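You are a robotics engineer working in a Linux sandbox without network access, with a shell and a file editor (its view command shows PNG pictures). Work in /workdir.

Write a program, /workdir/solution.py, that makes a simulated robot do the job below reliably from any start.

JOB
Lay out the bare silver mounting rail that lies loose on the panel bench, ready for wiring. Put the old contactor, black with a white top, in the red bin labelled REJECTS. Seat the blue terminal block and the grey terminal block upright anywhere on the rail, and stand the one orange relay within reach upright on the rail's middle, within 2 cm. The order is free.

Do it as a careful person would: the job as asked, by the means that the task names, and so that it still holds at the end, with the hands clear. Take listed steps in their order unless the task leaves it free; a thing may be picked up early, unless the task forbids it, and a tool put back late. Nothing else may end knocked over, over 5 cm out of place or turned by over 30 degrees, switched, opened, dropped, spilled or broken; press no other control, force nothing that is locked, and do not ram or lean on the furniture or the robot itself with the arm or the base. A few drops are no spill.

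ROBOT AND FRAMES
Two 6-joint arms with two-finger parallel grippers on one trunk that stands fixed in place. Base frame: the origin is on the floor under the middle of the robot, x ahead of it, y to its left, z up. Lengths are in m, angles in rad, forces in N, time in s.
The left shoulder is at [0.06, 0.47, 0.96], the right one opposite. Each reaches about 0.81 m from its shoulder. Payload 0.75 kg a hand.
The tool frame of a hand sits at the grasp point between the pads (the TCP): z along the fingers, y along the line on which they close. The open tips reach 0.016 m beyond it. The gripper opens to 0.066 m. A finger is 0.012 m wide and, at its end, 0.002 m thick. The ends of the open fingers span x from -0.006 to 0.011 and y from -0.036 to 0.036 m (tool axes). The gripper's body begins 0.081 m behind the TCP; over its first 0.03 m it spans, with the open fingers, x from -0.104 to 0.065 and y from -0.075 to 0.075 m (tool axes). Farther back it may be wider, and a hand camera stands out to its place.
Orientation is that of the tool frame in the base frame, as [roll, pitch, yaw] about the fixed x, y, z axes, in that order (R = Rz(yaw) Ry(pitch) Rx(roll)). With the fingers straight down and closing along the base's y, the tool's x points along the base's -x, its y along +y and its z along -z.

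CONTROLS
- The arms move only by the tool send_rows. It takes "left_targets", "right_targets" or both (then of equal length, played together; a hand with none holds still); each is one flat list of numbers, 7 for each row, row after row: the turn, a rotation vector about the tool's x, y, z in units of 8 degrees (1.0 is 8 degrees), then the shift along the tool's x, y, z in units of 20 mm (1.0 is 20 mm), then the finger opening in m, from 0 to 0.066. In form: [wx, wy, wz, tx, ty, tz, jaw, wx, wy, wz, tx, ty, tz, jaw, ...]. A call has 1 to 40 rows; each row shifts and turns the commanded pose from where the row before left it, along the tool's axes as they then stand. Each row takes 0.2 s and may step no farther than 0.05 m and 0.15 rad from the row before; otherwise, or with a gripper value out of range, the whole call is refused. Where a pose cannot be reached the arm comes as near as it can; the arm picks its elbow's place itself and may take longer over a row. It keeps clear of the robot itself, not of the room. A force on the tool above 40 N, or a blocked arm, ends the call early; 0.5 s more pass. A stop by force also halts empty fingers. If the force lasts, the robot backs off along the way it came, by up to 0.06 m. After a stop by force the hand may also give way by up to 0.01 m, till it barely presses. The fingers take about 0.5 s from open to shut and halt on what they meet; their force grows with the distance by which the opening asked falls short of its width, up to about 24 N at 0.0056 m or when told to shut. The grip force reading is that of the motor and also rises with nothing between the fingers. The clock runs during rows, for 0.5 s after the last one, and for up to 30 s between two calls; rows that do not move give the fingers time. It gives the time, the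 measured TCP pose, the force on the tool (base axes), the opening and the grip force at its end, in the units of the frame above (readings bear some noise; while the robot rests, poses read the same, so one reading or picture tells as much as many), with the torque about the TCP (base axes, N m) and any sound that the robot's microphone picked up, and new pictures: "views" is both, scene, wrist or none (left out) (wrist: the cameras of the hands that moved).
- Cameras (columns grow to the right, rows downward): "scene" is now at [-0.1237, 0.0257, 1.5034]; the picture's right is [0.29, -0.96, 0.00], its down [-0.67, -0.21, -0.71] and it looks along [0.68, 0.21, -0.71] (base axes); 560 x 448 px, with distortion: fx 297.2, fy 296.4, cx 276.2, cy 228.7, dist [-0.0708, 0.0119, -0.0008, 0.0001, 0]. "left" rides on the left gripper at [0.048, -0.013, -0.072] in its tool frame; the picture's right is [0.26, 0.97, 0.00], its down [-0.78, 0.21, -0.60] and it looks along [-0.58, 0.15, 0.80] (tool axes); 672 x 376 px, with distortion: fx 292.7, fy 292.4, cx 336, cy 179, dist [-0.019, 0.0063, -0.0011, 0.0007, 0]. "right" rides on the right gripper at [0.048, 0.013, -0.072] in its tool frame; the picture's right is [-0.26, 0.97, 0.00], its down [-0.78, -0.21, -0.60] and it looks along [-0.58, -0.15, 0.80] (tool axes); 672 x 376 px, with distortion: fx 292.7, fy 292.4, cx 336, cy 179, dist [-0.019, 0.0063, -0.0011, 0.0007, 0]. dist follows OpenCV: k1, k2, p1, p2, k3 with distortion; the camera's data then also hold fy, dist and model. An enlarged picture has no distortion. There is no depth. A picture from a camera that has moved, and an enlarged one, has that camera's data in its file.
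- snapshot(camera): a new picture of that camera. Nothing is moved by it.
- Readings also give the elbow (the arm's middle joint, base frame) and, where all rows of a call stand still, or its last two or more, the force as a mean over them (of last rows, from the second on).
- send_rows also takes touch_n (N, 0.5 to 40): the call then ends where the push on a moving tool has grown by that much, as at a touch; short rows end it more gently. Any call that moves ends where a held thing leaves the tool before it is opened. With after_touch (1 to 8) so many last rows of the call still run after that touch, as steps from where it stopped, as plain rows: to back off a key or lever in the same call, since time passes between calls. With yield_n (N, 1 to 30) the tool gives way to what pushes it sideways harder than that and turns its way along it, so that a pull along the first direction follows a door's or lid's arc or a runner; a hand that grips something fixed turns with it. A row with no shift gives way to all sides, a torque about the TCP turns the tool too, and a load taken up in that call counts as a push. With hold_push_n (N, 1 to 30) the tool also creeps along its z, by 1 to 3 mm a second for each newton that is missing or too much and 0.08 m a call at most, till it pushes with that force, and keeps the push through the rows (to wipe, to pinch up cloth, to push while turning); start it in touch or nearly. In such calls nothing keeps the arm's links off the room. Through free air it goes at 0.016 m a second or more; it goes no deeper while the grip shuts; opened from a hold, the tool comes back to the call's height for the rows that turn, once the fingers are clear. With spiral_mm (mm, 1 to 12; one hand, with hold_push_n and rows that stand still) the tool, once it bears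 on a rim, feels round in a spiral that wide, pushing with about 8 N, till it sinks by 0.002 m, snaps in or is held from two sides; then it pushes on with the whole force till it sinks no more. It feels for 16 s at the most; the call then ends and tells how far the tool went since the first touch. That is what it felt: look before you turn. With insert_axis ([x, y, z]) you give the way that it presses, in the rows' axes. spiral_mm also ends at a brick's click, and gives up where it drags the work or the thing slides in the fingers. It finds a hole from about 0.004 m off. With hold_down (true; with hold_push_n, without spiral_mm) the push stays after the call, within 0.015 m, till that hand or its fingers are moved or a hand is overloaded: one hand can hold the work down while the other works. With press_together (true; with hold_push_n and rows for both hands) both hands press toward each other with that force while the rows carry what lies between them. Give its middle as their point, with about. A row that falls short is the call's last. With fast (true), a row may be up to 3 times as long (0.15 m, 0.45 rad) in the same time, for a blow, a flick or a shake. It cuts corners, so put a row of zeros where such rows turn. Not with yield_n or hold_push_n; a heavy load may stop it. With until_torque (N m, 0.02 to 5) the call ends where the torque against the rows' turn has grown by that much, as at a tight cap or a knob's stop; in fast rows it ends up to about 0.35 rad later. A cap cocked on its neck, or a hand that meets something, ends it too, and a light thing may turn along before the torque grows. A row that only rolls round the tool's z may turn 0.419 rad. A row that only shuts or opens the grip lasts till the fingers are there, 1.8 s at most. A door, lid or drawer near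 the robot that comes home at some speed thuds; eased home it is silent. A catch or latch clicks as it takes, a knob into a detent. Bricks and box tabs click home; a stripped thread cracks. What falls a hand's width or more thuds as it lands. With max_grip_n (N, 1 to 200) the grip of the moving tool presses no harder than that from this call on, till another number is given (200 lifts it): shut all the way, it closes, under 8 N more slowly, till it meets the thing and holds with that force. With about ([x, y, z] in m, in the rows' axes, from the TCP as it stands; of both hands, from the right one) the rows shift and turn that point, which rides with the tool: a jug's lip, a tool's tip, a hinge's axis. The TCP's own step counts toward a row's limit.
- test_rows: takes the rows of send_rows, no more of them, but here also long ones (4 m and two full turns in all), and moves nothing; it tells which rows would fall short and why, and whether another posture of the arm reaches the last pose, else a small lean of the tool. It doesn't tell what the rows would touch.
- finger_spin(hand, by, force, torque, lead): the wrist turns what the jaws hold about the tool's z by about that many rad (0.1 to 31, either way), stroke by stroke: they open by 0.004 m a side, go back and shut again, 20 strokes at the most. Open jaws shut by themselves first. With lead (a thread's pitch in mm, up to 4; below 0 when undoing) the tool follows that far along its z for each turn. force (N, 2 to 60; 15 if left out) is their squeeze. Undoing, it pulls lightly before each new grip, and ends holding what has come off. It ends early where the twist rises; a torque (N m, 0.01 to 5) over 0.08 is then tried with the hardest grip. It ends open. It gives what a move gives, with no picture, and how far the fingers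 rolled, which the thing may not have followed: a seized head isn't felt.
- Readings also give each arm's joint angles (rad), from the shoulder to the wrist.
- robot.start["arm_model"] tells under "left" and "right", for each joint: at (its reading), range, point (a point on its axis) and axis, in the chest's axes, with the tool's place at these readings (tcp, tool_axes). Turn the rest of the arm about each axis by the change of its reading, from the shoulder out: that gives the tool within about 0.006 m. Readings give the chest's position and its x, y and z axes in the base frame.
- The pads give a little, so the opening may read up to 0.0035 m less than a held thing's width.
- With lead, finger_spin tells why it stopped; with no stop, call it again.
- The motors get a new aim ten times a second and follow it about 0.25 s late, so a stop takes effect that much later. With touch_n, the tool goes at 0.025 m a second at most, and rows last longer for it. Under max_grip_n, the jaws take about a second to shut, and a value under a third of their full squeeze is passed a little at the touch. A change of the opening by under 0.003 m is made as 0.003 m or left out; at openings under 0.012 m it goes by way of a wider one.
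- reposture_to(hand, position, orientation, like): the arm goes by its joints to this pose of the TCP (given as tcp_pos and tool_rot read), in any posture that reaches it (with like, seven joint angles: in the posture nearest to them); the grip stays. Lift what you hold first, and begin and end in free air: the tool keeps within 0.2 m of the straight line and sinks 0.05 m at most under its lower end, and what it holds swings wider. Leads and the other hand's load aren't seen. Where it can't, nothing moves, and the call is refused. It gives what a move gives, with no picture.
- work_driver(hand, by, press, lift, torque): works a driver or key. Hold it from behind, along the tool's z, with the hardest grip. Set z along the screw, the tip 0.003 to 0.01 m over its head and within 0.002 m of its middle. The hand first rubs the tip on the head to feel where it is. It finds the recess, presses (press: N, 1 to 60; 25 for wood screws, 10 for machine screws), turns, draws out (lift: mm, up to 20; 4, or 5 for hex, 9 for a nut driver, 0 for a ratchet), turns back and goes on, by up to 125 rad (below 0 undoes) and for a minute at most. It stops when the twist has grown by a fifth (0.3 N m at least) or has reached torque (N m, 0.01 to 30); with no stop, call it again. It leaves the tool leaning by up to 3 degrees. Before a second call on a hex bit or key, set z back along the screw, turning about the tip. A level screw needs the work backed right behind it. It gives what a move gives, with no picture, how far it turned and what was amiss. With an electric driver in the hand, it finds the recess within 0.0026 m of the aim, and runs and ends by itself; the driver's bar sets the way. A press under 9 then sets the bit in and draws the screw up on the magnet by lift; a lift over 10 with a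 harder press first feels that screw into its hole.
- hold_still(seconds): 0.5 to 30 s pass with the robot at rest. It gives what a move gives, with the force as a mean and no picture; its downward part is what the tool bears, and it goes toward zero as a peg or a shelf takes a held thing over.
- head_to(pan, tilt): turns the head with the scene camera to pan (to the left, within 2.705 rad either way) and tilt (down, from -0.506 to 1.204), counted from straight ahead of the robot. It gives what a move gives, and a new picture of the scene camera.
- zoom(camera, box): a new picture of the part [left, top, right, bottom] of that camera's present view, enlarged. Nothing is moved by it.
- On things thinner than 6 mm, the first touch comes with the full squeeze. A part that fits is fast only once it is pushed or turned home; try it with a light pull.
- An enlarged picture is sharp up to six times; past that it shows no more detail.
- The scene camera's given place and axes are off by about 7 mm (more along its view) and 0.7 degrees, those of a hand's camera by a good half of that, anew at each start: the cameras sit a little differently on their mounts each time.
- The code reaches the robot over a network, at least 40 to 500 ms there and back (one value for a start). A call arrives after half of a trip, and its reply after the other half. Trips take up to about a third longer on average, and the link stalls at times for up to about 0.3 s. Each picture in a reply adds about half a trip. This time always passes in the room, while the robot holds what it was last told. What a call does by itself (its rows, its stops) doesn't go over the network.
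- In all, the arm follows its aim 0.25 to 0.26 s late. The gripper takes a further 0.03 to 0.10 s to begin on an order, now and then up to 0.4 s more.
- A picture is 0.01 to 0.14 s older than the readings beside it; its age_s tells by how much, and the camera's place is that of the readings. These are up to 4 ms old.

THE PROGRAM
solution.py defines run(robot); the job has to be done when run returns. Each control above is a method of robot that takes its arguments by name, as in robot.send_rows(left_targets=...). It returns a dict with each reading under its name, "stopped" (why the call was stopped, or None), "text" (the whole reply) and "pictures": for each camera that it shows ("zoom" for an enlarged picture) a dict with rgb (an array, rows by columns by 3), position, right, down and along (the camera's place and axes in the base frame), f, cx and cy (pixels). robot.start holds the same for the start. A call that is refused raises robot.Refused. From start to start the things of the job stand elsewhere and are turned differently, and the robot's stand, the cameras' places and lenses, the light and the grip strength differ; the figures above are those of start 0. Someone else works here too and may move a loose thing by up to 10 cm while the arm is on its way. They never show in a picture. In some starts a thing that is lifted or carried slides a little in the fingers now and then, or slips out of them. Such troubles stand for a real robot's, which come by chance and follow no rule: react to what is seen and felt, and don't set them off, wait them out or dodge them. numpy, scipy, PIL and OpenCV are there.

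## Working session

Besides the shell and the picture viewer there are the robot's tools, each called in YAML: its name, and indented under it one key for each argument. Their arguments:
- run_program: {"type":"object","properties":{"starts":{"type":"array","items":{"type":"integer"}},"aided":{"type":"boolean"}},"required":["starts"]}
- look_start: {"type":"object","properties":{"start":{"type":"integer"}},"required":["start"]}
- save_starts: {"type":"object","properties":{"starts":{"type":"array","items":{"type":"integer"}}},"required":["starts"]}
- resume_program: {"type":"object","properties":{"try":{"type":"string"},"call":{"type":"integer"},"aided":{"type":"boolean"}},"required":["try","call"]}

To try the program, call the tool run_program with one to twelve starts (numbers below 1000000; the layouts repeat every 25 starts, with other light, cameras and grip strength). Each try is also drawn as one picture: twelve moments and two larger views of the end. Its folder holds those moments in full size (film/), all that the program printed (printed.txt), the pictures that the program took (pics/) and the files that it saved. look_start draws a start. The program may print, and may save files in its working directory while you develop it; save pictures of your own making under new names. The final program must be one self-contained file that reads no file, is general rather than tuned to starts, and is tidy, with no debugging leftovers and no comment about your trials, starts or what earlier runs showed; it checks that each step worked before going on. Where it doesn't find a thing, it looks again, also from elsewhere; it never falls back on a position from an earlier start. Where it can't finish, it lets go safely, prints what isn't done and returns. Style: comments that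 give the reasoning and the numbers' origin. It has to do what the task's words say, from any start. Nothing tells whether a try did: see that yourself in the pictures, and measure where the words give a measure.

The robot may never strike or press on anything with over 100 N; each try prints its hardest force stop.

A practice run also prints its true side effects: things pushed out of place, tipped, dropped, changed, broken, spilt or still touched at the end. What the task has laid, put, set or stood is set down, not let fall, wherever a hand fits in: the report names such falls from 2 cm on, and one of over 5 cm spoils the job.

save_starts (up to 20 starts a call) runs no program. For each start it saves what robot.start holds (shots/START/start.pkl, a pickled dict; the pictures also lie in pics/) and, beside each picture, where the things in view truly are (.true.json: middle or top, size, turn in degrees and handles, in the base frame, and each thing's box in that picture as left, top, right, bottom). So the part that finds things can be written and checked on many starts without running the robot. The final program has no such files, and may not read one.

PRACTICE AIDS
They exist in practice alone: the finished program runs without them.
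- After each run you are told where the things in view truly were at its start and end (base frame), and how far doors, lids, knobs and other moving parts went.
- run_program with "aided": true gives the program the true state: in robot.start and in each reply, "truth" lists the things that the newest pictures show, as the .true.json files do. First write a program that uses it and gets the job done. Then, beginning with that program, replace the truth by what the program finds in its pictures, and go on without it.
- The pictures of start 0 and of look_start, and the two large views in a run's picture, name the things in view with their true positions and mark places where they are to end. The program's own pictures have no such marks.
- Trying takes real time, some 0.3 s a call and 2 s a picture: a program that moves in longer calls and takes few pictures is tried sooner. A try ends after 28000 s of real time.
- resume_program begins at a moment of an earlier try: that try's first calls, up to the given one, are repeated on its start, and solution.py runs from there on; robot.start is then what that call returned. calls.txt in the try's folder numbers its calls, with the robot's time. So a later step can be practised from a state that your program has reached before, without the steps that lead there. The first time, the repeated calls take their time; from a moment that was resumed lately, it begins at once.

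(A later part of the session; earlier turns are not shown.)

```bash
cd /workdir; cat runs/025_start240/dev.txt | cut -c1-220 | head -150
```

```text
    ANCHOR [0.5 0.3 0.1] 
    ANCHOR [0.  0.2 0. ] 
    go 650mm miss [0.1 0.3 0.9] 0.2deg d505 legs 5 F17 t=14 lead [ 1 -4 -9] sh [-45  -4] 
calib left [-2.2  1.  -0.6]
    go 185mm miss [ 1.4 -0.2  0.8] 0.6deg d504 legs 2 F19 t=20 lead [ -7  -1 -13] sh [-45  -1] 
calib right [1.8 3.1 0.1]
survey1 bin 1.00 801,393,-0 y132 l0 | blue 1.00 445,150,-0 y115 l0 | cont 0.92 613,-70,-0 y74 l0 | rela 0.95 557,-133,-0 y37 l0 | rail 1.00 459,22,0 y155 l0 | grey 1.00 645,124,0 y88 l0  6s
MOVE blue block left cost 2.3 w16 gc0 skew 0 tilt 15 reach 0.473 -> rail [395.2  51.2]
    go 644mm miss [-2.  -1.4 -0.9] 0.5deg d463 legs 3 F6 t=54 lead [ 5 -6  5] sh [-45  -6] 
  look2 blue block far  dp [ 6.   2.4 -1.1] dr [-1.8  1.7  4. ] blue1.00/91 cont0.92/75 rela0.91/45 rail1.00/65 fing0.80/104
    go 49mm miss [ 0.7  2.3 -1.1] 0.5deg d472 legs 2 F16 t=58 lead [ -3  -5 -14] sh [-45  -5] 
  look3 blue block   dp [ 0.3  0.9 -0.5] dr [-0.1 -0.   0. ] blue1.00/118 cont0.96/87 rela0.79/52 rail1.00/78 fing0.79/104
    go 14mm miss [-2.1  2.2 -0.8] 0.3deg d470 legs 1 F7 t=61 lead [-2  1 -7] sh [-45   1] 
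    go 3mm miss [ 0.4 -0.2 -2.3] 0.2deg d473 legs 1 F17 t=63 lead [ -3  -4 -14] sh [-45  -4] 
  look4 blue block   dp [0.2 0.5 0.3] dr [0.1 0.1 0.1] blue1.00/98 cont0.93/91 rela0.77/53 rail0.99/76 fing0.80/104
    go 28mm miss [1.7 0.8 3.2] 0.5deg d472 legs 1 F7 t=66 lead [-5  2 -7] sh [-45   2] 
    go 4mm miss [-0.7 -0.4 -0.9] 0.3deg d470 legs 1 F7 t=68 lead [-4  1 -8] sh [-45   1] 
  look5 blue block   dp [-0.   1.1 -0.4] dr [-0.1  0.1  0.1] blue0.77/131 cont0.94/71 rela0.78/54 rail0.99/83 fing0.80/104
  fingers 0 -> 14.9
    go 30mm miss [ 0.8  2.2 -1.1] 0.5deg d475 legs 1 F10 t=74 lead [  1 -44 -19] sh [-44   1] 
 SET cost 2.4 rail [394.1  51. ]
    go 106mm miss [-1.   0.6 -6.4] 1.2deg d541 legs 4 F20 t=81 lead [ -1 -12  -4] sh [-44 -12] 
  look6 rail far  dp [-1.5  0.1  0.2] dr [ 0.1  0.3 -0.7] cont1.00/21 rail0.99/186 fing0.82/59 held0.95/114 dgrip [0.  0.  0.1] [0.  0.2 0.1] low 48.9 lean 1.6
    go 22mm miss [ 3.4 -0.3  6.6] 0.9deg d538 legs 2 F7 t=86 lead [-6 -9  8] sh [-44  -9] 
  look7 rail   dp [-0.4  0.6 -1.4] dr [0.1 0.  0. ] cont1.00/22 rail0.99/198 fing0.82/59 held0.95/114 dgrip [-0.3 -0.   0.2] [ 0.1 -0.3  0.2] low 36.2 lean 0.8
    go 17mm miss [-0.8 -1.   1.6] 0.4deg d530 legs 1 F9 t=89 lead [ -2 -13   5] sh [-44  -4] 
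  look8 rail   dp [-0.2  0.5 -0.4] dr [-0.   0.1  0.1] rail0.98/198 fing0.82/59 held0.95/114 dgrip [ 0.3 -0.  -0.2] [-0.1  0.3 -0.1] low 20.6 lean 0.8
    go 16mm miss [-0.5 -0.1  3.2] 0.4deg d528 legs 1 F10 t=92 lead [ 1  4 -1] sh [-44  -4] 
  look9 rail   dp [0.  0.1 0. ] dr [-0.2 -0.   0. ] rail0.99/174 fing0.80/57 held0.94/113 dgrip [ 0.  -0.1 -0.2] [ 0.  -0.1  0. ] low 7.6 lean 0.7
  fingers 39 -> 38.9
    go 54mm miss [ 0.  -0.2 -1.4] 0.4deg d541 legs 1 F9 t=98 lead [  2 -50 -10] sh [-50  -4] 
    go 761mm miss [ 0.1 -0.6 -1.5] 0.5deg d500 legs 7 F17 t=118 lead [  6   2 -23] sh [-50   2] 
survey10 bin 1.00 801,393,-0 y132 l0 | cont 0.92 613,-70,0 y73 l0 | rela 0.97 557,-133,0 y36 l0 | rail 1.00 459,22,-0 y155 l0 | grey 1.00 645,124,0 y89 l0 | blue 1.00 394,50,7 y65 l0 DONE  3s
MOVE grey block left cost 17.9 w56 gc7 skew 0 tilt 37 reach 0.575 -> rail [522.3  -7.1]
    go 764mm miss [-3.5  0.8 -5.9] 1.5deg d528 legs 10 F8 t=146 lead [-3 -1  0] sh [-50  -1] 
  look11 grey block far  dp [ 4.   3.1 -3.2] dr [-0.8 -0.2 -0.2] bin1.00/19 grey1.00/76 fing0.71/114
    go 49mm miss [ 2.1  7.1 -8.2] 1.0deg d559 legs 3 F24 t=152 lead [ -4  -8 -11] sh [-50  -8] 
  look12 grey block   dp [-0.2 -0.5 -0.9] dr [-0.5  0.1  0.2] bin1.00/28 grey0.99/113 fing0.71/114
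    go 11mm miss [ 0.4 -1.4  1.4] 0.4deg d569 legs 6 F7 t=165 lead [-1 -9 -3] sh [-50  -9] 
  look13 grey block   dp [-0.  -0.  -0.3] dr [ 0.6 -0.4  0. ] bin1.00/33 grey1.00/117 fing0.70/114
    go 31mm miss [-1.4 -4.9  3.7] 0.8deg d579 legs 10 F5 t=182 lead [ 1 -6 -2] sh [-50  -6] 
    go 6mm miss [ 0.2 -0.4 -1.3] 0.1deg d577 legs 2 F16 t=186 lead [  1 -21  -5] sh [-53  -6] 
  look14 grey block   dp [-0.6  2.5 -0.1] dr [-0.2  0.   0.1] grey0.94/158 fing0.68/103
  fingers 0 -> 54.8
    go 29mm miss [-0.   2.9 -8.3] 0.8deg d575 legs 6 F20 t=200 lead [ -1 -25 -17] sh [-60  -6] 
 SET cost 6.0 rail [522.3  -7.1]
    go 193mm miss [-0.4 -1.8  5.3] 0.4deg d541 legs 7 F5 t=214 lead [-1 -5 -4] sh [-60  -5] 
  look15 rail far  dp [-1.7 -1.2 -1.3] dr [ 0.1 -0.3 -0.3] cont0.85/30 rela0.96/42 rail1.00/53 fing0.66/74 held0.86/148 dgrip [ 2.9 -0.1  2.3] [ 0.4  3.5 -0.1] low 47.4 lean 3.1
    go 35mm miss [ 0.  -1.5 -1.9] 0.3deg d554 legs 4 F6 t=222 lead [  3 -14   8] sh [-60 -14] 
  look16 rail   dp [-0.7  1.5 -1.9] dr [-0.  -0.6 -0.1] cont0.80/48 rela0.99/66 rail1.00/59 fing0.65/75 held0.91/148 dgrip [-0.2 -0.1 -0. ] [ 0.4 -1.1  0.2] low 27.7 lean 1.4
    go 8mm miss [-0.2  0.6  3.4] 0.1deg d552 legs 1 F10 t=225 lead [  2 -18   7] sh [-60  -7] 
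  look17 rail   dp [-0.1  1.  -1.7] dr [-0.   0.1  0.1] cont0.83/51 rela0.99/55 rail1.00/41 fing0.60/75 held0.93/147 dgrip [-0. -0.  0.] [ 0.2 -0.1  0.1] low 21.0 lean 1.6
    go 17mm miss [-1.   1.8  2.7] 0.2deg d553 legs 10 F17 t=243 lead [  3   6 -10] sh [-60  -7] 
  look18 rail   dp [ 0.8 -0.3  0.3] dr [ 0.  -0.1 -0. ] cont0.70/72 rail1.00/32 fing0.56/75 held0.94/147 dgrip [-0.1 -0.   0. ] [ 0.1 -0.9  0. ] low 7.4 lean 1.2
  fingers 66 -> 65.8
    go 52mm miss [-3.3  0.9 -0.3] 0.5deg d543 legs 14 F11 t=275 lead [  2 -14  -2] sh [-54  -7] 
    go 841mm miss [-1.3 -3.   4.1] 1.0deg d508 legs 7 F18 t=294 lead [  3  11 -25] sh [-54  11] 
survey19 bin 1.00 801,393,-0 y132 l0 | cont 0.92 613,-70,-0 y73 l0 | rela 0.97 557,-133,0 y36 l0 | rail 0.98 459,22,-0 y155 l0 | blue 1.00 394,50,7 y65 l0 DONE | grey 0.92 522,-6,8 y66 l0 DONE  3s
MOVE relay right cost 3.3 w35 gc0 skew 0 tilt 38 reach 0.487 -> rail [459.3  21.6]
    go 687mm miss [-2.3  0.6 -2.2] 0.6deg d430 legs 3 F7 t=309 lead [ 1 -2  1] sh [-45  -2] 
  look20 relay far  dp [ 2.7 12.2  1.8] dr [-0.1 -1.8  1. ] cont0.94/103 rela0.96/109 rail0.98/104 grey0.96/39 fing0.99/110
    go 45mm miss [ 1.6 -3.8 -0.9] 0.2deg d464 legs 2 F19 t=314 lead [  1  -1 -16] sh [-45  -1] 
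  look21 relay   dp [1.  1.  0.2] dr [-0.3  0.2 -0.2] cont0.91/104 rela0.96/147 rail1.00/52 grey0.97/53 fing0.93/110
    go 15mm miss [ 1.4 -1.2  0.8] 0.4deg d473 legs 1 F15 t=317 lead [ 3 -3 -7] sh [-45  -3] 
  look22 relay   dp [1.  0.8 0.9] dr [ 0.1 -0.2 -0. ] cont0.91/109 rela0.96/161 rail1.00/45 grey0.98/54 fing0.95/110
    go 31mm miss [-1.8 -1.1 -1.1] 0.2deg d481 legs 1 F18 t=320 lead [  4   0 -17] sh [-45   0] 
  look23 relay   dp [ 0.4  1.  -0.7] dr [-0.1  0.3  0.2] cont0.86/103 rela0.95/225 rail1.00/22 grey0.98/25 fing0.94/110
  fingers 0 -> 35.2
    go 29mm miss [2.5 2.  1.6] 0.6deg d485 legs 1 F10 t=326 lead [  1 -49  -8] sh [-49   0] 
 SET cost 2.2 rail [458.1  22.7]
    go 169mm miss [-0.8  0.6 -4.2] 0.7deg d511 legs 5 F6 t=335 lead [ 3 -8  5] sh [-49  -8] 
  look24 rail far  dp [ 3.1 -2.5 -2.8] dr [ 0.1 -0.4 -0.6] bin0.96/137 cont0.93/70 rail0.96/67 blue1.00/73 grey0.96/73 fing0.98/67 held0.96/200 dgrip [5.  0.2 6.6] [0.2 0.2 0.3] low 33.4 lean 0.4
    go 29mm miss [-1.  -1.2 -0.6] 0.5deg d535 legs 5 F8 t=343 lead [ 2 -4 -4] sh [-49  -4] 
  look25 rail   dp [-0.8  0.1 -0.2] dr [-0.2 -0.1 -0.1] bin0.97/106 cont0.94/18 rail1.00/66 blue0.99/64 grey0.99/122 fing0.99/69 held0.94/197 dgrip [ 1.1 -0.   2.5] [-0.  -1.1 -0.1] low 27.7 lean 0.8
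    go 9mm miss [-1.4  1.1 -0.7] 0.4deg d534 legs 1 F6 t=346 lead [ 0 -4 -7] sh [-49  -4] 
  look26 rail   dp [ 0.1  0.3 -0.4] dr [-0.2  0.2 -0.1] bin0.99/103 rail1.00/75 blue0.97/78 grey0.97/125 fing1.00/69 held0.97/197 dgrip [ 0.1  0.  -0.1] [-0.   0.3 -0.1] low 18.3 lean 0.4
    go 14mm miss [-0.8  1.6  3.3] 0.6deg d532 legs 1 F10 t=350 lead [-2  2 -8] sh [-49  -4] 
  look27 rail   dp [-0.2 -0.1 -0.1] dr [0.1 0.  0. ] bin0.92/105 rail0.86/92 blue0.99/70 grey0.97/105 fing1.00/70 held0.91/196 dgrip [ 0.8  0.3 -0.7] [-0.4  1.8 -0. ] low 7.5 lean 1.2
  fingers 59 -> 59.1
    go 53mm miss [ 0.3 -0.9 -1.6] 0.6deg d527 legs 12 F13 t=371 lead [  0 -17  -5] sh [-51  -4] 
    go 818mm miss [ 0.7  1.4 -3. ] 0.4deg d498 legs 8 F18 t=390 lead [ -1  -2 -21] sh [-51  -2] 
survey28 bin 1.00 801,393,0 y132 l0 | cont 0.92 613,-70,0 y73 l0 | rail 0.77 459,21,-0 y155 l0 | blue 1.00 394,51,8 y65 l0 DONE | grey 0.87 523,-5,8 y65 l0 DONE | rela 0.80 457,23,7 y64 l0 DONE  15s
MOVE contactor right cost 73.1 w41 gc3 skew 0 tilt -53 reach 0.560 -> None [460. 116.]
    go 748mm miss [ 0.9  0.4 -0.1] 0.5deg d545 legs 12 F9 t=421 lead [  3 -12  11] sh [-51 -12] 
  look29 contactor far FAIL dp [47.9 28.5 -6.3] dr [-1.  -1.8 -3.8] cont0.58/148 grey0.00/28 rela0.00/62 fing0.99/111
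  look30 None far  dp [-2.  -1.8 -5.8] dr [-1.1  0.7 -0.9] rail1.00/35 blue0.99/50 grey0.95/53 rela0.95/90 fing0.98/111
 TROUBLE(take) the contactor is not as it seemed
    go 50mm miss [ 1.3 -0.1 -3.8] 0.5deg d543 legs 10 F14 t=447 lead [ -1 -25   4] sh [-54 -12] 
    go 722mm miss [2.3 2.2 1.3] 0.8deg d502 legs 12 F20 t=470 lead [-10  -2 -21] sh [-54  -2] 
survey31 bin 1.00 801,393,0 y132 l0 | rail 0.80 459,22,-0 y155 l0 | blue 1.00 394,50,8 y65 l0 DONE | grey 0.93 523,-5,8 y65 l0 DONE | rela 0.80 457,23,8 y64 l0 DONE | cont 9.00 542,-98,0 y77 l0  2s
MOVE contactor right cost 65.9 w44 gc0 skew 0 tilt 45 reach 0.533 -> None [ 496. -100.]
    go 747mm miss [-2.6  0.7 -3.8] 1.2deg d515 legs 9 F8 t=496 lead [ 4 -6  6] sh [-54  -6] 
  look32 contactor far  dp [2.6 6.5 6.8] dr [ 2.4 -0.6  1.9] grey1.00/36 cont0.98/109 fing1.00/111
    go 53mm miss [ 2.4 -5.6 -0.2] 0.4deg d529 legs 4 F7 t=502 lead [ 0  1 -7] sh [-54   1] 
  look33 contactor   dp [-1.3  0.2  0.2] dr [-0.1  0.3 -0. ] cont0.91/125 fing0.98/111
    go 14mm miss [ 0.9  1.3 -0.6] 0.2deg d536 legs 6 F7 t=514 lead [-1 -7  5] sh [-54  -7] 
  look34 contactor   dp [-0.1 -0.2 -0.4] dr [-0.1  0.3 -0.1] cont0.92/142 fing0.98/111
    go 29mm miss [0.4 2.9 3.3] 1.0deg d539 legs 6 F8 t=525 lead [-4 -3 -6] sh [-54  -3] 
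    go 4mm miss [ 2.9 -0.5  5.4] 0.3deg d539 legs 2 F10 t=528 lead [  1 -16  11] sh [-54  -3] 
    go 6mm miss [-0.3 -1.6 -2.1] 0.4deg d536 legs 1 F11 t=530 lead [  4 -17   7] sh [-54  -3] 
    go 3mm miss [-0.6  0.2 -4.3] 0.5deg d537 legs 2 F7 t=533 lead [ 4 -9  2] sh [-54  -9] 
  look35 contactor   dp [-0.6  0.5 -0.6] dr [-0.1  0.3 -0.1] cont0.88/202 fing0.99/93
    go 5mm miss [1.6 2.7 1.8] 0.5deg d540 legs 1 F10 t=536 lead [  1 -47  -7] sh [-58  -9] 
    go 4mm miss [ 0.1 -0.5  1.1] 0.3deg d537 legs 2 F10 t=540 lead [  0 -19   5] sh [-56  -9] 
  look36 contactor   dp [-0.8  0.1  0.3] dr [ 0.  -0.6  0.2] cont0.88/187 fing0.98/93
  fingers 0 -> 44.9
    go 28mm miss [ 4.   4.2 12.6] 1.8deg d544 legs 1 F14 t=546 lead [  7 -72  -2] sh [-72 -17] 
 SET cost 64.2 None [ 496. -100.]
    go 71mm miss [0.1 0.8 3.3] 0.5deg d440 legs 4 F18 t=559 lead [  0 -11 -16] sh [-72 -11] 
  look37 None far  dp [-1.1 -8.6 -6.9] dr [-2.   0.7 -1.4] rail0.93/51 blue0.92/60 rela0.97/66 fing0.94/50 held0.81/188 dgrip [-0.6  0.   0.1] [-0.1 -0.9 -0. ] low 31.1 lean 0.7
    go 45mm miss [-2.3  2.6 -0.2] 0.8deg d469 legs 3 F5 t=567 lead [  5 -14   4] sh [-72 -14] 
  look38 None   dp [-0.2  0.3 -0.3] dr [ 0.1 -0.  -0. ] rail0.92/45 blue0.93/64 rela0.98/91 fing0.97/50 held0.78/188 dgrip [0. 0. 0.] [-0.  0.  0.] low 23.1 lean 0.5
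    go 12mm miss [ 0.7  0.6 -0.2] 0.3deg d468 legs 1 F4 t=570 lead [ -2 -16   7] sh [-72 -16] 
  look39 None   dp [-0.4 -0.1 -0.7] dr [-0.1  0.1 -0. ] rail0.98/55 blue0.95/71 rela0.95/81 fing0.96/50 held0.78/188 dgrip [-0.  0. -0.] [-0. -0. -0.] low 11.0 lean 0.2
    go 14mm miss [0.8 1.8 3.2] 0.7deg d463 legs 1 F11 t=575 lead [  6 -16  12] sh [-72 -16] 
  look40 None   dp [-0.4  0.1 -0.1] dr [-0.1 -0.  -0.1] rail0.81/62 blue0.97/59 rela0.95/77 fing0.96/49 held0.79/189 dgrip [-0.4 -0.2  0.4] [ 0.2 -0.5  0.1] low -0.6 lean 1.1
    go 6mm miss [0.3 1.8 6.1] 1.0deg d463 legs 1 F8 t=578 lead [ 4 -7  9] sh [-72 -16] 
  look41 None   dp [ 0.1  0.  -0. ] dr [ 0. -0. -0.] rail0.70/61 blue0.97/59 rela0.94/77 fing0.97/50 held0.78/189 dgrip [-0.1 -0.1  0.1] [ 0.1 -0.2  0.1] low -0.7 lean 1.2
  fingers 66 -> 65.8
    go 51mm miss [ 1.2 -2.9 -2.1] 0.8deg d457 legs 1 F16 t=586 lead [  0 -52  10] sh [-52  -8] 
    go 718mm miss [0.1 1.2 2.7] 0.3deg d505 legs 3 F18 t=597 lead [-2 -8  2] sh [-52  -8] 
survey42 bin 1.00 801,393,0 y132 l0 | rail 0.77 459,21,-0 y155 l0 | blue 1.00 394,50,8 y65 l0 DONE | grey 0.83 523,-5,8 y65 l0 DONE | rela 0.80 457,23,7 y64 l0 DONE | cont 0.93 496,-97,-0 y161 l0  17s
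MOVE contactor left cost 47.2 w41 gc3 skew 0 tilt -60 reach 0.573 -> bin [789.8 404.8]
    go 879mm miss [ -0.6   2.  -10.5] 1.5deg d540 legs 12 F7 t=634 lead [ 4 -2 -3] sh [-54  -2] 
  look43 contactor far  dp [ 1.9  2.7 -4.9] dr [ 0.1  1.2 -0.4] blue0.88/16 grey0.97/38 cont0.94/178 fing0.72/114
    go 40mm miss [ 0.5  0.8 -5.2] 0.6deg d549 legs 3 F16 t=640 lead [ 3 -8 -4] sh [-54  -8] 
  look44 contactor   dp [0.6 0.6 0.3] dr [-0.1  0.  -0.1] grey1.00/40 cont0.94/232 fing0.70/114
    go 13mm miss [-1.3  0.2 -1.2] 0.1deg d558 legs 6 F15 t=651 lead [ 5 -8 -7] sh [-54  -8] 
  look45 contactor   dp [ 0.5 -0.2 -0.3] dr [ 0.  -0.2  0. ] grey0.97/34 cont0.95/247 fing0.70/114
    go 30mm miss [ 0.5 -1.   2.8] 0.6deg d575 legs 12 F8 t=675 lead [ 4 -5 -4] sh [-54  -5] 
    go 3mm miss [0.8 0.4 4.4] 0.6deg d575 legs 2 F8 t=680 lead [  5 -16   6] sh [-53  -5] 
    go 4mm miss [-1.4  0.  -5.6] 0.6deg d574 legs 1 F6 t=681 lead [ 3 -9  1] sh [-53  -9] 
    go 6mm miss [-0.8 -2.7  0.3] 0.9deg d575 legs 1 F8 t=683 lead [  6 -43 -23] sh [-54  -9] 
  look46 contactor   dp [ 0.2 -0.4  0.6] dr [-0.7  0.2  0. ] cont0.89/266 fing0.71/114
  fingers 0 -> 41.7
    ANCHOR [ 1.3  1.3 -1.4] stopped in row 12 (left hand): the force on the tool passed its limit at 40 N (the readings are from after the stop); the commanded pose is now the measured one
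    ANCHOR [ 0.9  0.9 -1.3] stopped in row 14 (left hand): the force on the tool passed its limit at 40 N (the readings are from after the stop); the commanded pose is now the measured one
    ANCHOR [0.5 1.2 2. ] stopped in row 7 (left hand): the force on the tool passed its limit at 40 N (the readings are from after the stop); the commanded pose is now the measured one
    ANCHOR [ 0.6  0.5 -1.2] stopped in row 11 (left hand): the force on the tool passed its limit at 40 N (the readings are from after the stop); the commanded pose is now the measured one
    ANCHOR [0.2 1.3 4.4] stopped in row 13 (left hand): the force on the tool passed its limit at 40 N (the readings are from after the stop); the commanded pose is now the measured one
    ANCHOR [-0.5  2.  12.9] stopped in row 16 (left hand): the force on the tool passed its limit at 40 N (the readings are from after the stop); the commanded pose is now the measured one
    ANCHOR [ 0.7  0.7 -0.9] stopped in row 14 (left hand): the force on the tool passed its limit at 40 N (the readings are from after the stop); the commanded pose is now the measured one
    ANCHOR [-0.5  2.9 11.9] stopped in row 9 (left hand): the force on the tool passed its limit at 40 N (the readings are from after the stop); the commanded pose is now the measured one
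    ANCHOR [ 1.2  0.3 -4.4] stopped in row 16 (left hand): the force on the tool passed its limit at 40 N (the readings are from after the stop); the commanded pose is now the measured one
    ANCHOR [ 0.8  1.1 -1.4] stopped in row 3 (left hand): the force on the tool passed its limit at 40 N (the readings are from after the stop); the commanded pose is now the measured one
    go 31mm miss [1.1 3.6 2.8] 0.5deg d597 legs 2 F12 t=733 lead [  0 -21 -12] sh [-64 -17] 
 SET cost 27.0 bin [789.8 404.8]
    go 564mm miss [-0.2  1.2  0.9] 0.4deg d576 legs 8 F19 t=762 lead [ -2 -17  -8] sh [-64 -17] 
  look47 bin far  dp [ 0.8 -8.   0.3] dr [-0.6 -1.1 -1.2] bin1.00/67 fing0.72/62 held0.87/235 dgrip [3.  0.2 6.4] [-0.4  5.6  0.1] low 96.3 lean 6.7
    go 72mm miss [-0.6  0.5 -2.5] 0.5deg d584 legs 5 F32 t=770 lead [ -3 -20  -5] sh [-64 -20] 
```

View /workdir/runs/025_start240/film.png

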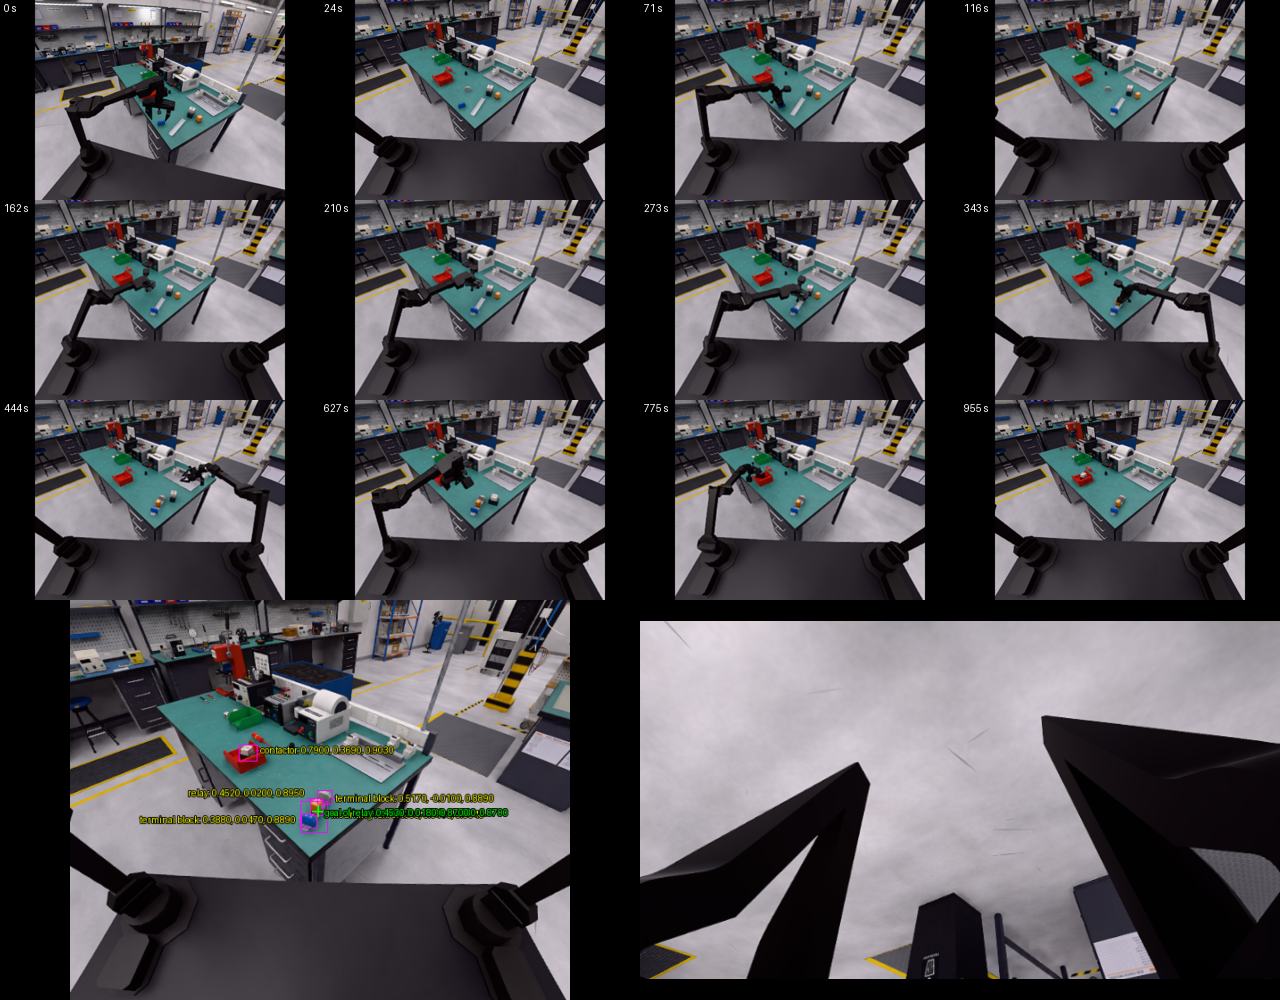

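```bash
cd /workdir; cat runs/025_start240/dev.txt | sed 's/: the force on the tool passed.*//' | cut -c1-220 | sed -n 150,260p
```

```text
    go 72mm miss [-0.6  0.5 -2.5] 0.5deg d584 legs 5 F32 t=770 lead [ -3 -20  -5] sh [-64 -20] 
  look48 bin   dp [ 3.6 -0.1  2.1] dr [-0.   0.8  0.1] bin0.91/152 fing0.59/62 held0.83/235 dgrip [ 0.1 -0.   0. ] [ 0.  0. -0.] low 25.9 lean 1.3
    ANCHOR [-0.4 -0.3  0.1] stopped in row 13 (left hand)
    ANCHOR [-0.7 -0.3  1. ] stopped in row 13 (left hand)
    ANCHOR [-0.1  0.1  2.7] stopped in row 12 (left hand)
    ANCHOR [-0.2  0.5 -0.5] stopped in row 11 (left hand)
    ANCHOR [ 0.3  0.3 -0.9] stopped in row 8 (left hand)
    ANCHOR [-0.1 -0.1 -1.8] stopped in row 8 (left hand)
    go 91mm miss [ 2.4  2.  -3.7] 0.8deg d578 legs 2 F32 t=802 lead [ -1 -47  11] sh [-80 -20] 
    go 5mm miss [-0.5  1.  -3.7] 0.3deg d576 legs 2 F18 t=806 lead [ -4 -37   6] sh [-82 -20] 
  look49 bin   dp [ 1.1 -0.3  1.8] dr [ 0.6  0.7 -0. ] bin0.95/150 fing0.74/82 held0.80/197 dgrip [-7.8 -0.2  6.6] [-0.2  0.8  0.2] low 2.4 lean 0.6
    go 12mm miss [ 0.5 -1.7 -4.8] 0.8deg d578 legs 1 F17 t=810 lead [  0 -92  -7] sh [-92 -22] 
    go 5mm miss [3.1 3.5 8.4] 0.9deg d581 legs 1 F19 t=812 lead [ -1 -96  -1] sh [-96 -26] 
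    ANCHOR [-1.3  0.6 -3.6] stopped in row 11 (left hand)
    go 20mm miss [ -0.3  -0.2 -11.6] 1.1deg d574 legs 2 F34 t=821 lead [ -1 -58   3] sh [-110  -41] 
    ANCHOR [-0.7 -0.2 -1.4] stopped in row 5 (left hand)
    ANCHOR [-1.1  0.2  0.1] stopped in row 3 (left hand)
    ANCHOR [-0.5  0.3  0.2] stopped in row 3 (left hand)
    ANCHOR [-1.1 -0.1  0.3] stopped in row 3 (left hand)
    ANCHOR [-0.2 -0.1 -0.1] stopped in row 4 (left hand)
    ANCHOR [-1.7  0.1  0. ] stopped in row 3 (left hand)
    ANCHOR [-0.7  0.1  0. ] stopped in row 2 (left hand)
    ANCHOR [-0.9  0.1 -1.8] stopped in row 10 (left hand)
    ANCHOR [-0.9  0.2 -1.6] stopped in row 3 (left hand)
    ANCHOR [-0.9 -0.3 -2. ] stopped in row 5 (left hand)
    ANCHOR [-0.5 -0.1  0. ] stopped in row 3 (left hand)
    go 17mm miss [-3.  -3.4 12.3] 0.8deg d575 legs 2 F3 t=851 lead [  3 -15  -8] sh [-85 -15] 
    go 13mm miss [-1.5  0.5 -6.6] 0.9deg d574 legs 1 F4 t=853 lead [  2 -19  -6] sh [-85 -19] 
    go 7mm miss [-1.7  1.9 -7.9] 0.7deg d575 legs 2 F33 t=857 lead [ -1 -21 -12] sh [-85 -21] 
    go 8mm miss [-0.   1.   1.8] 0.2deg d578 legs 2 F5 t=861 lead [ -2 -17  -9] sh [-85 -17] 
  look50 bin   dp [ 1.4 -1.6  0. ] dr [ 0.3  0.6 -0. ] bin0.99/152 fing0.60/85 held0.80/199 dgrip [-0.3 -0.2 -0.2] [ 0.4 -0.4  0.2] low 15.5 lean 2.0
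    ANCHOR [ 0.1 -0.7  3.3] stopped in row 16 (left hand)
    ANCHOR [0.3 0.4 2.3] stopped in row 11 (left hand)
    ANCHOR [-0.1 -0.4  4.4] stopped in row 10 (left hand)
    ANCHOR [-0.7  0.2  5. ] stopped in row 12 (left hand)
    ANCHOR [-0.7 -0.3  1.7] stopped in row 6 (left hand)
    ANCHOR [-1.7  0.  11.5] stopped in row 6 (left hand): the held thing left the tool; the commanded pose is now the measured one
  fingers 24 -> 24.0
    go 47mm miss [-2.1  0.5 13.1] 1.6deg d591 legs 20 F7 t=924 lead [  0 -12   4] sh [-54  -9] 
    go 647mm miss [-1.5 -0.8  4.2] 1.0deg d501 legs 11 F18 t=953 lead [ -2   3 -21] sh [-54   3] 
survey51 bin 1.00 798,395,-0 y133 l0 | rail 0.75 459,21,-0 y155 l0 | blue 1.00 394,51,8 y65 l0 DONE | grey 0.93 522,-6,8 y65 l0 DONE | rela 0.80 457,23,7 y64 l0 DONE | cont 0.88 794,374,3 y159 l0 DONE  10s
```

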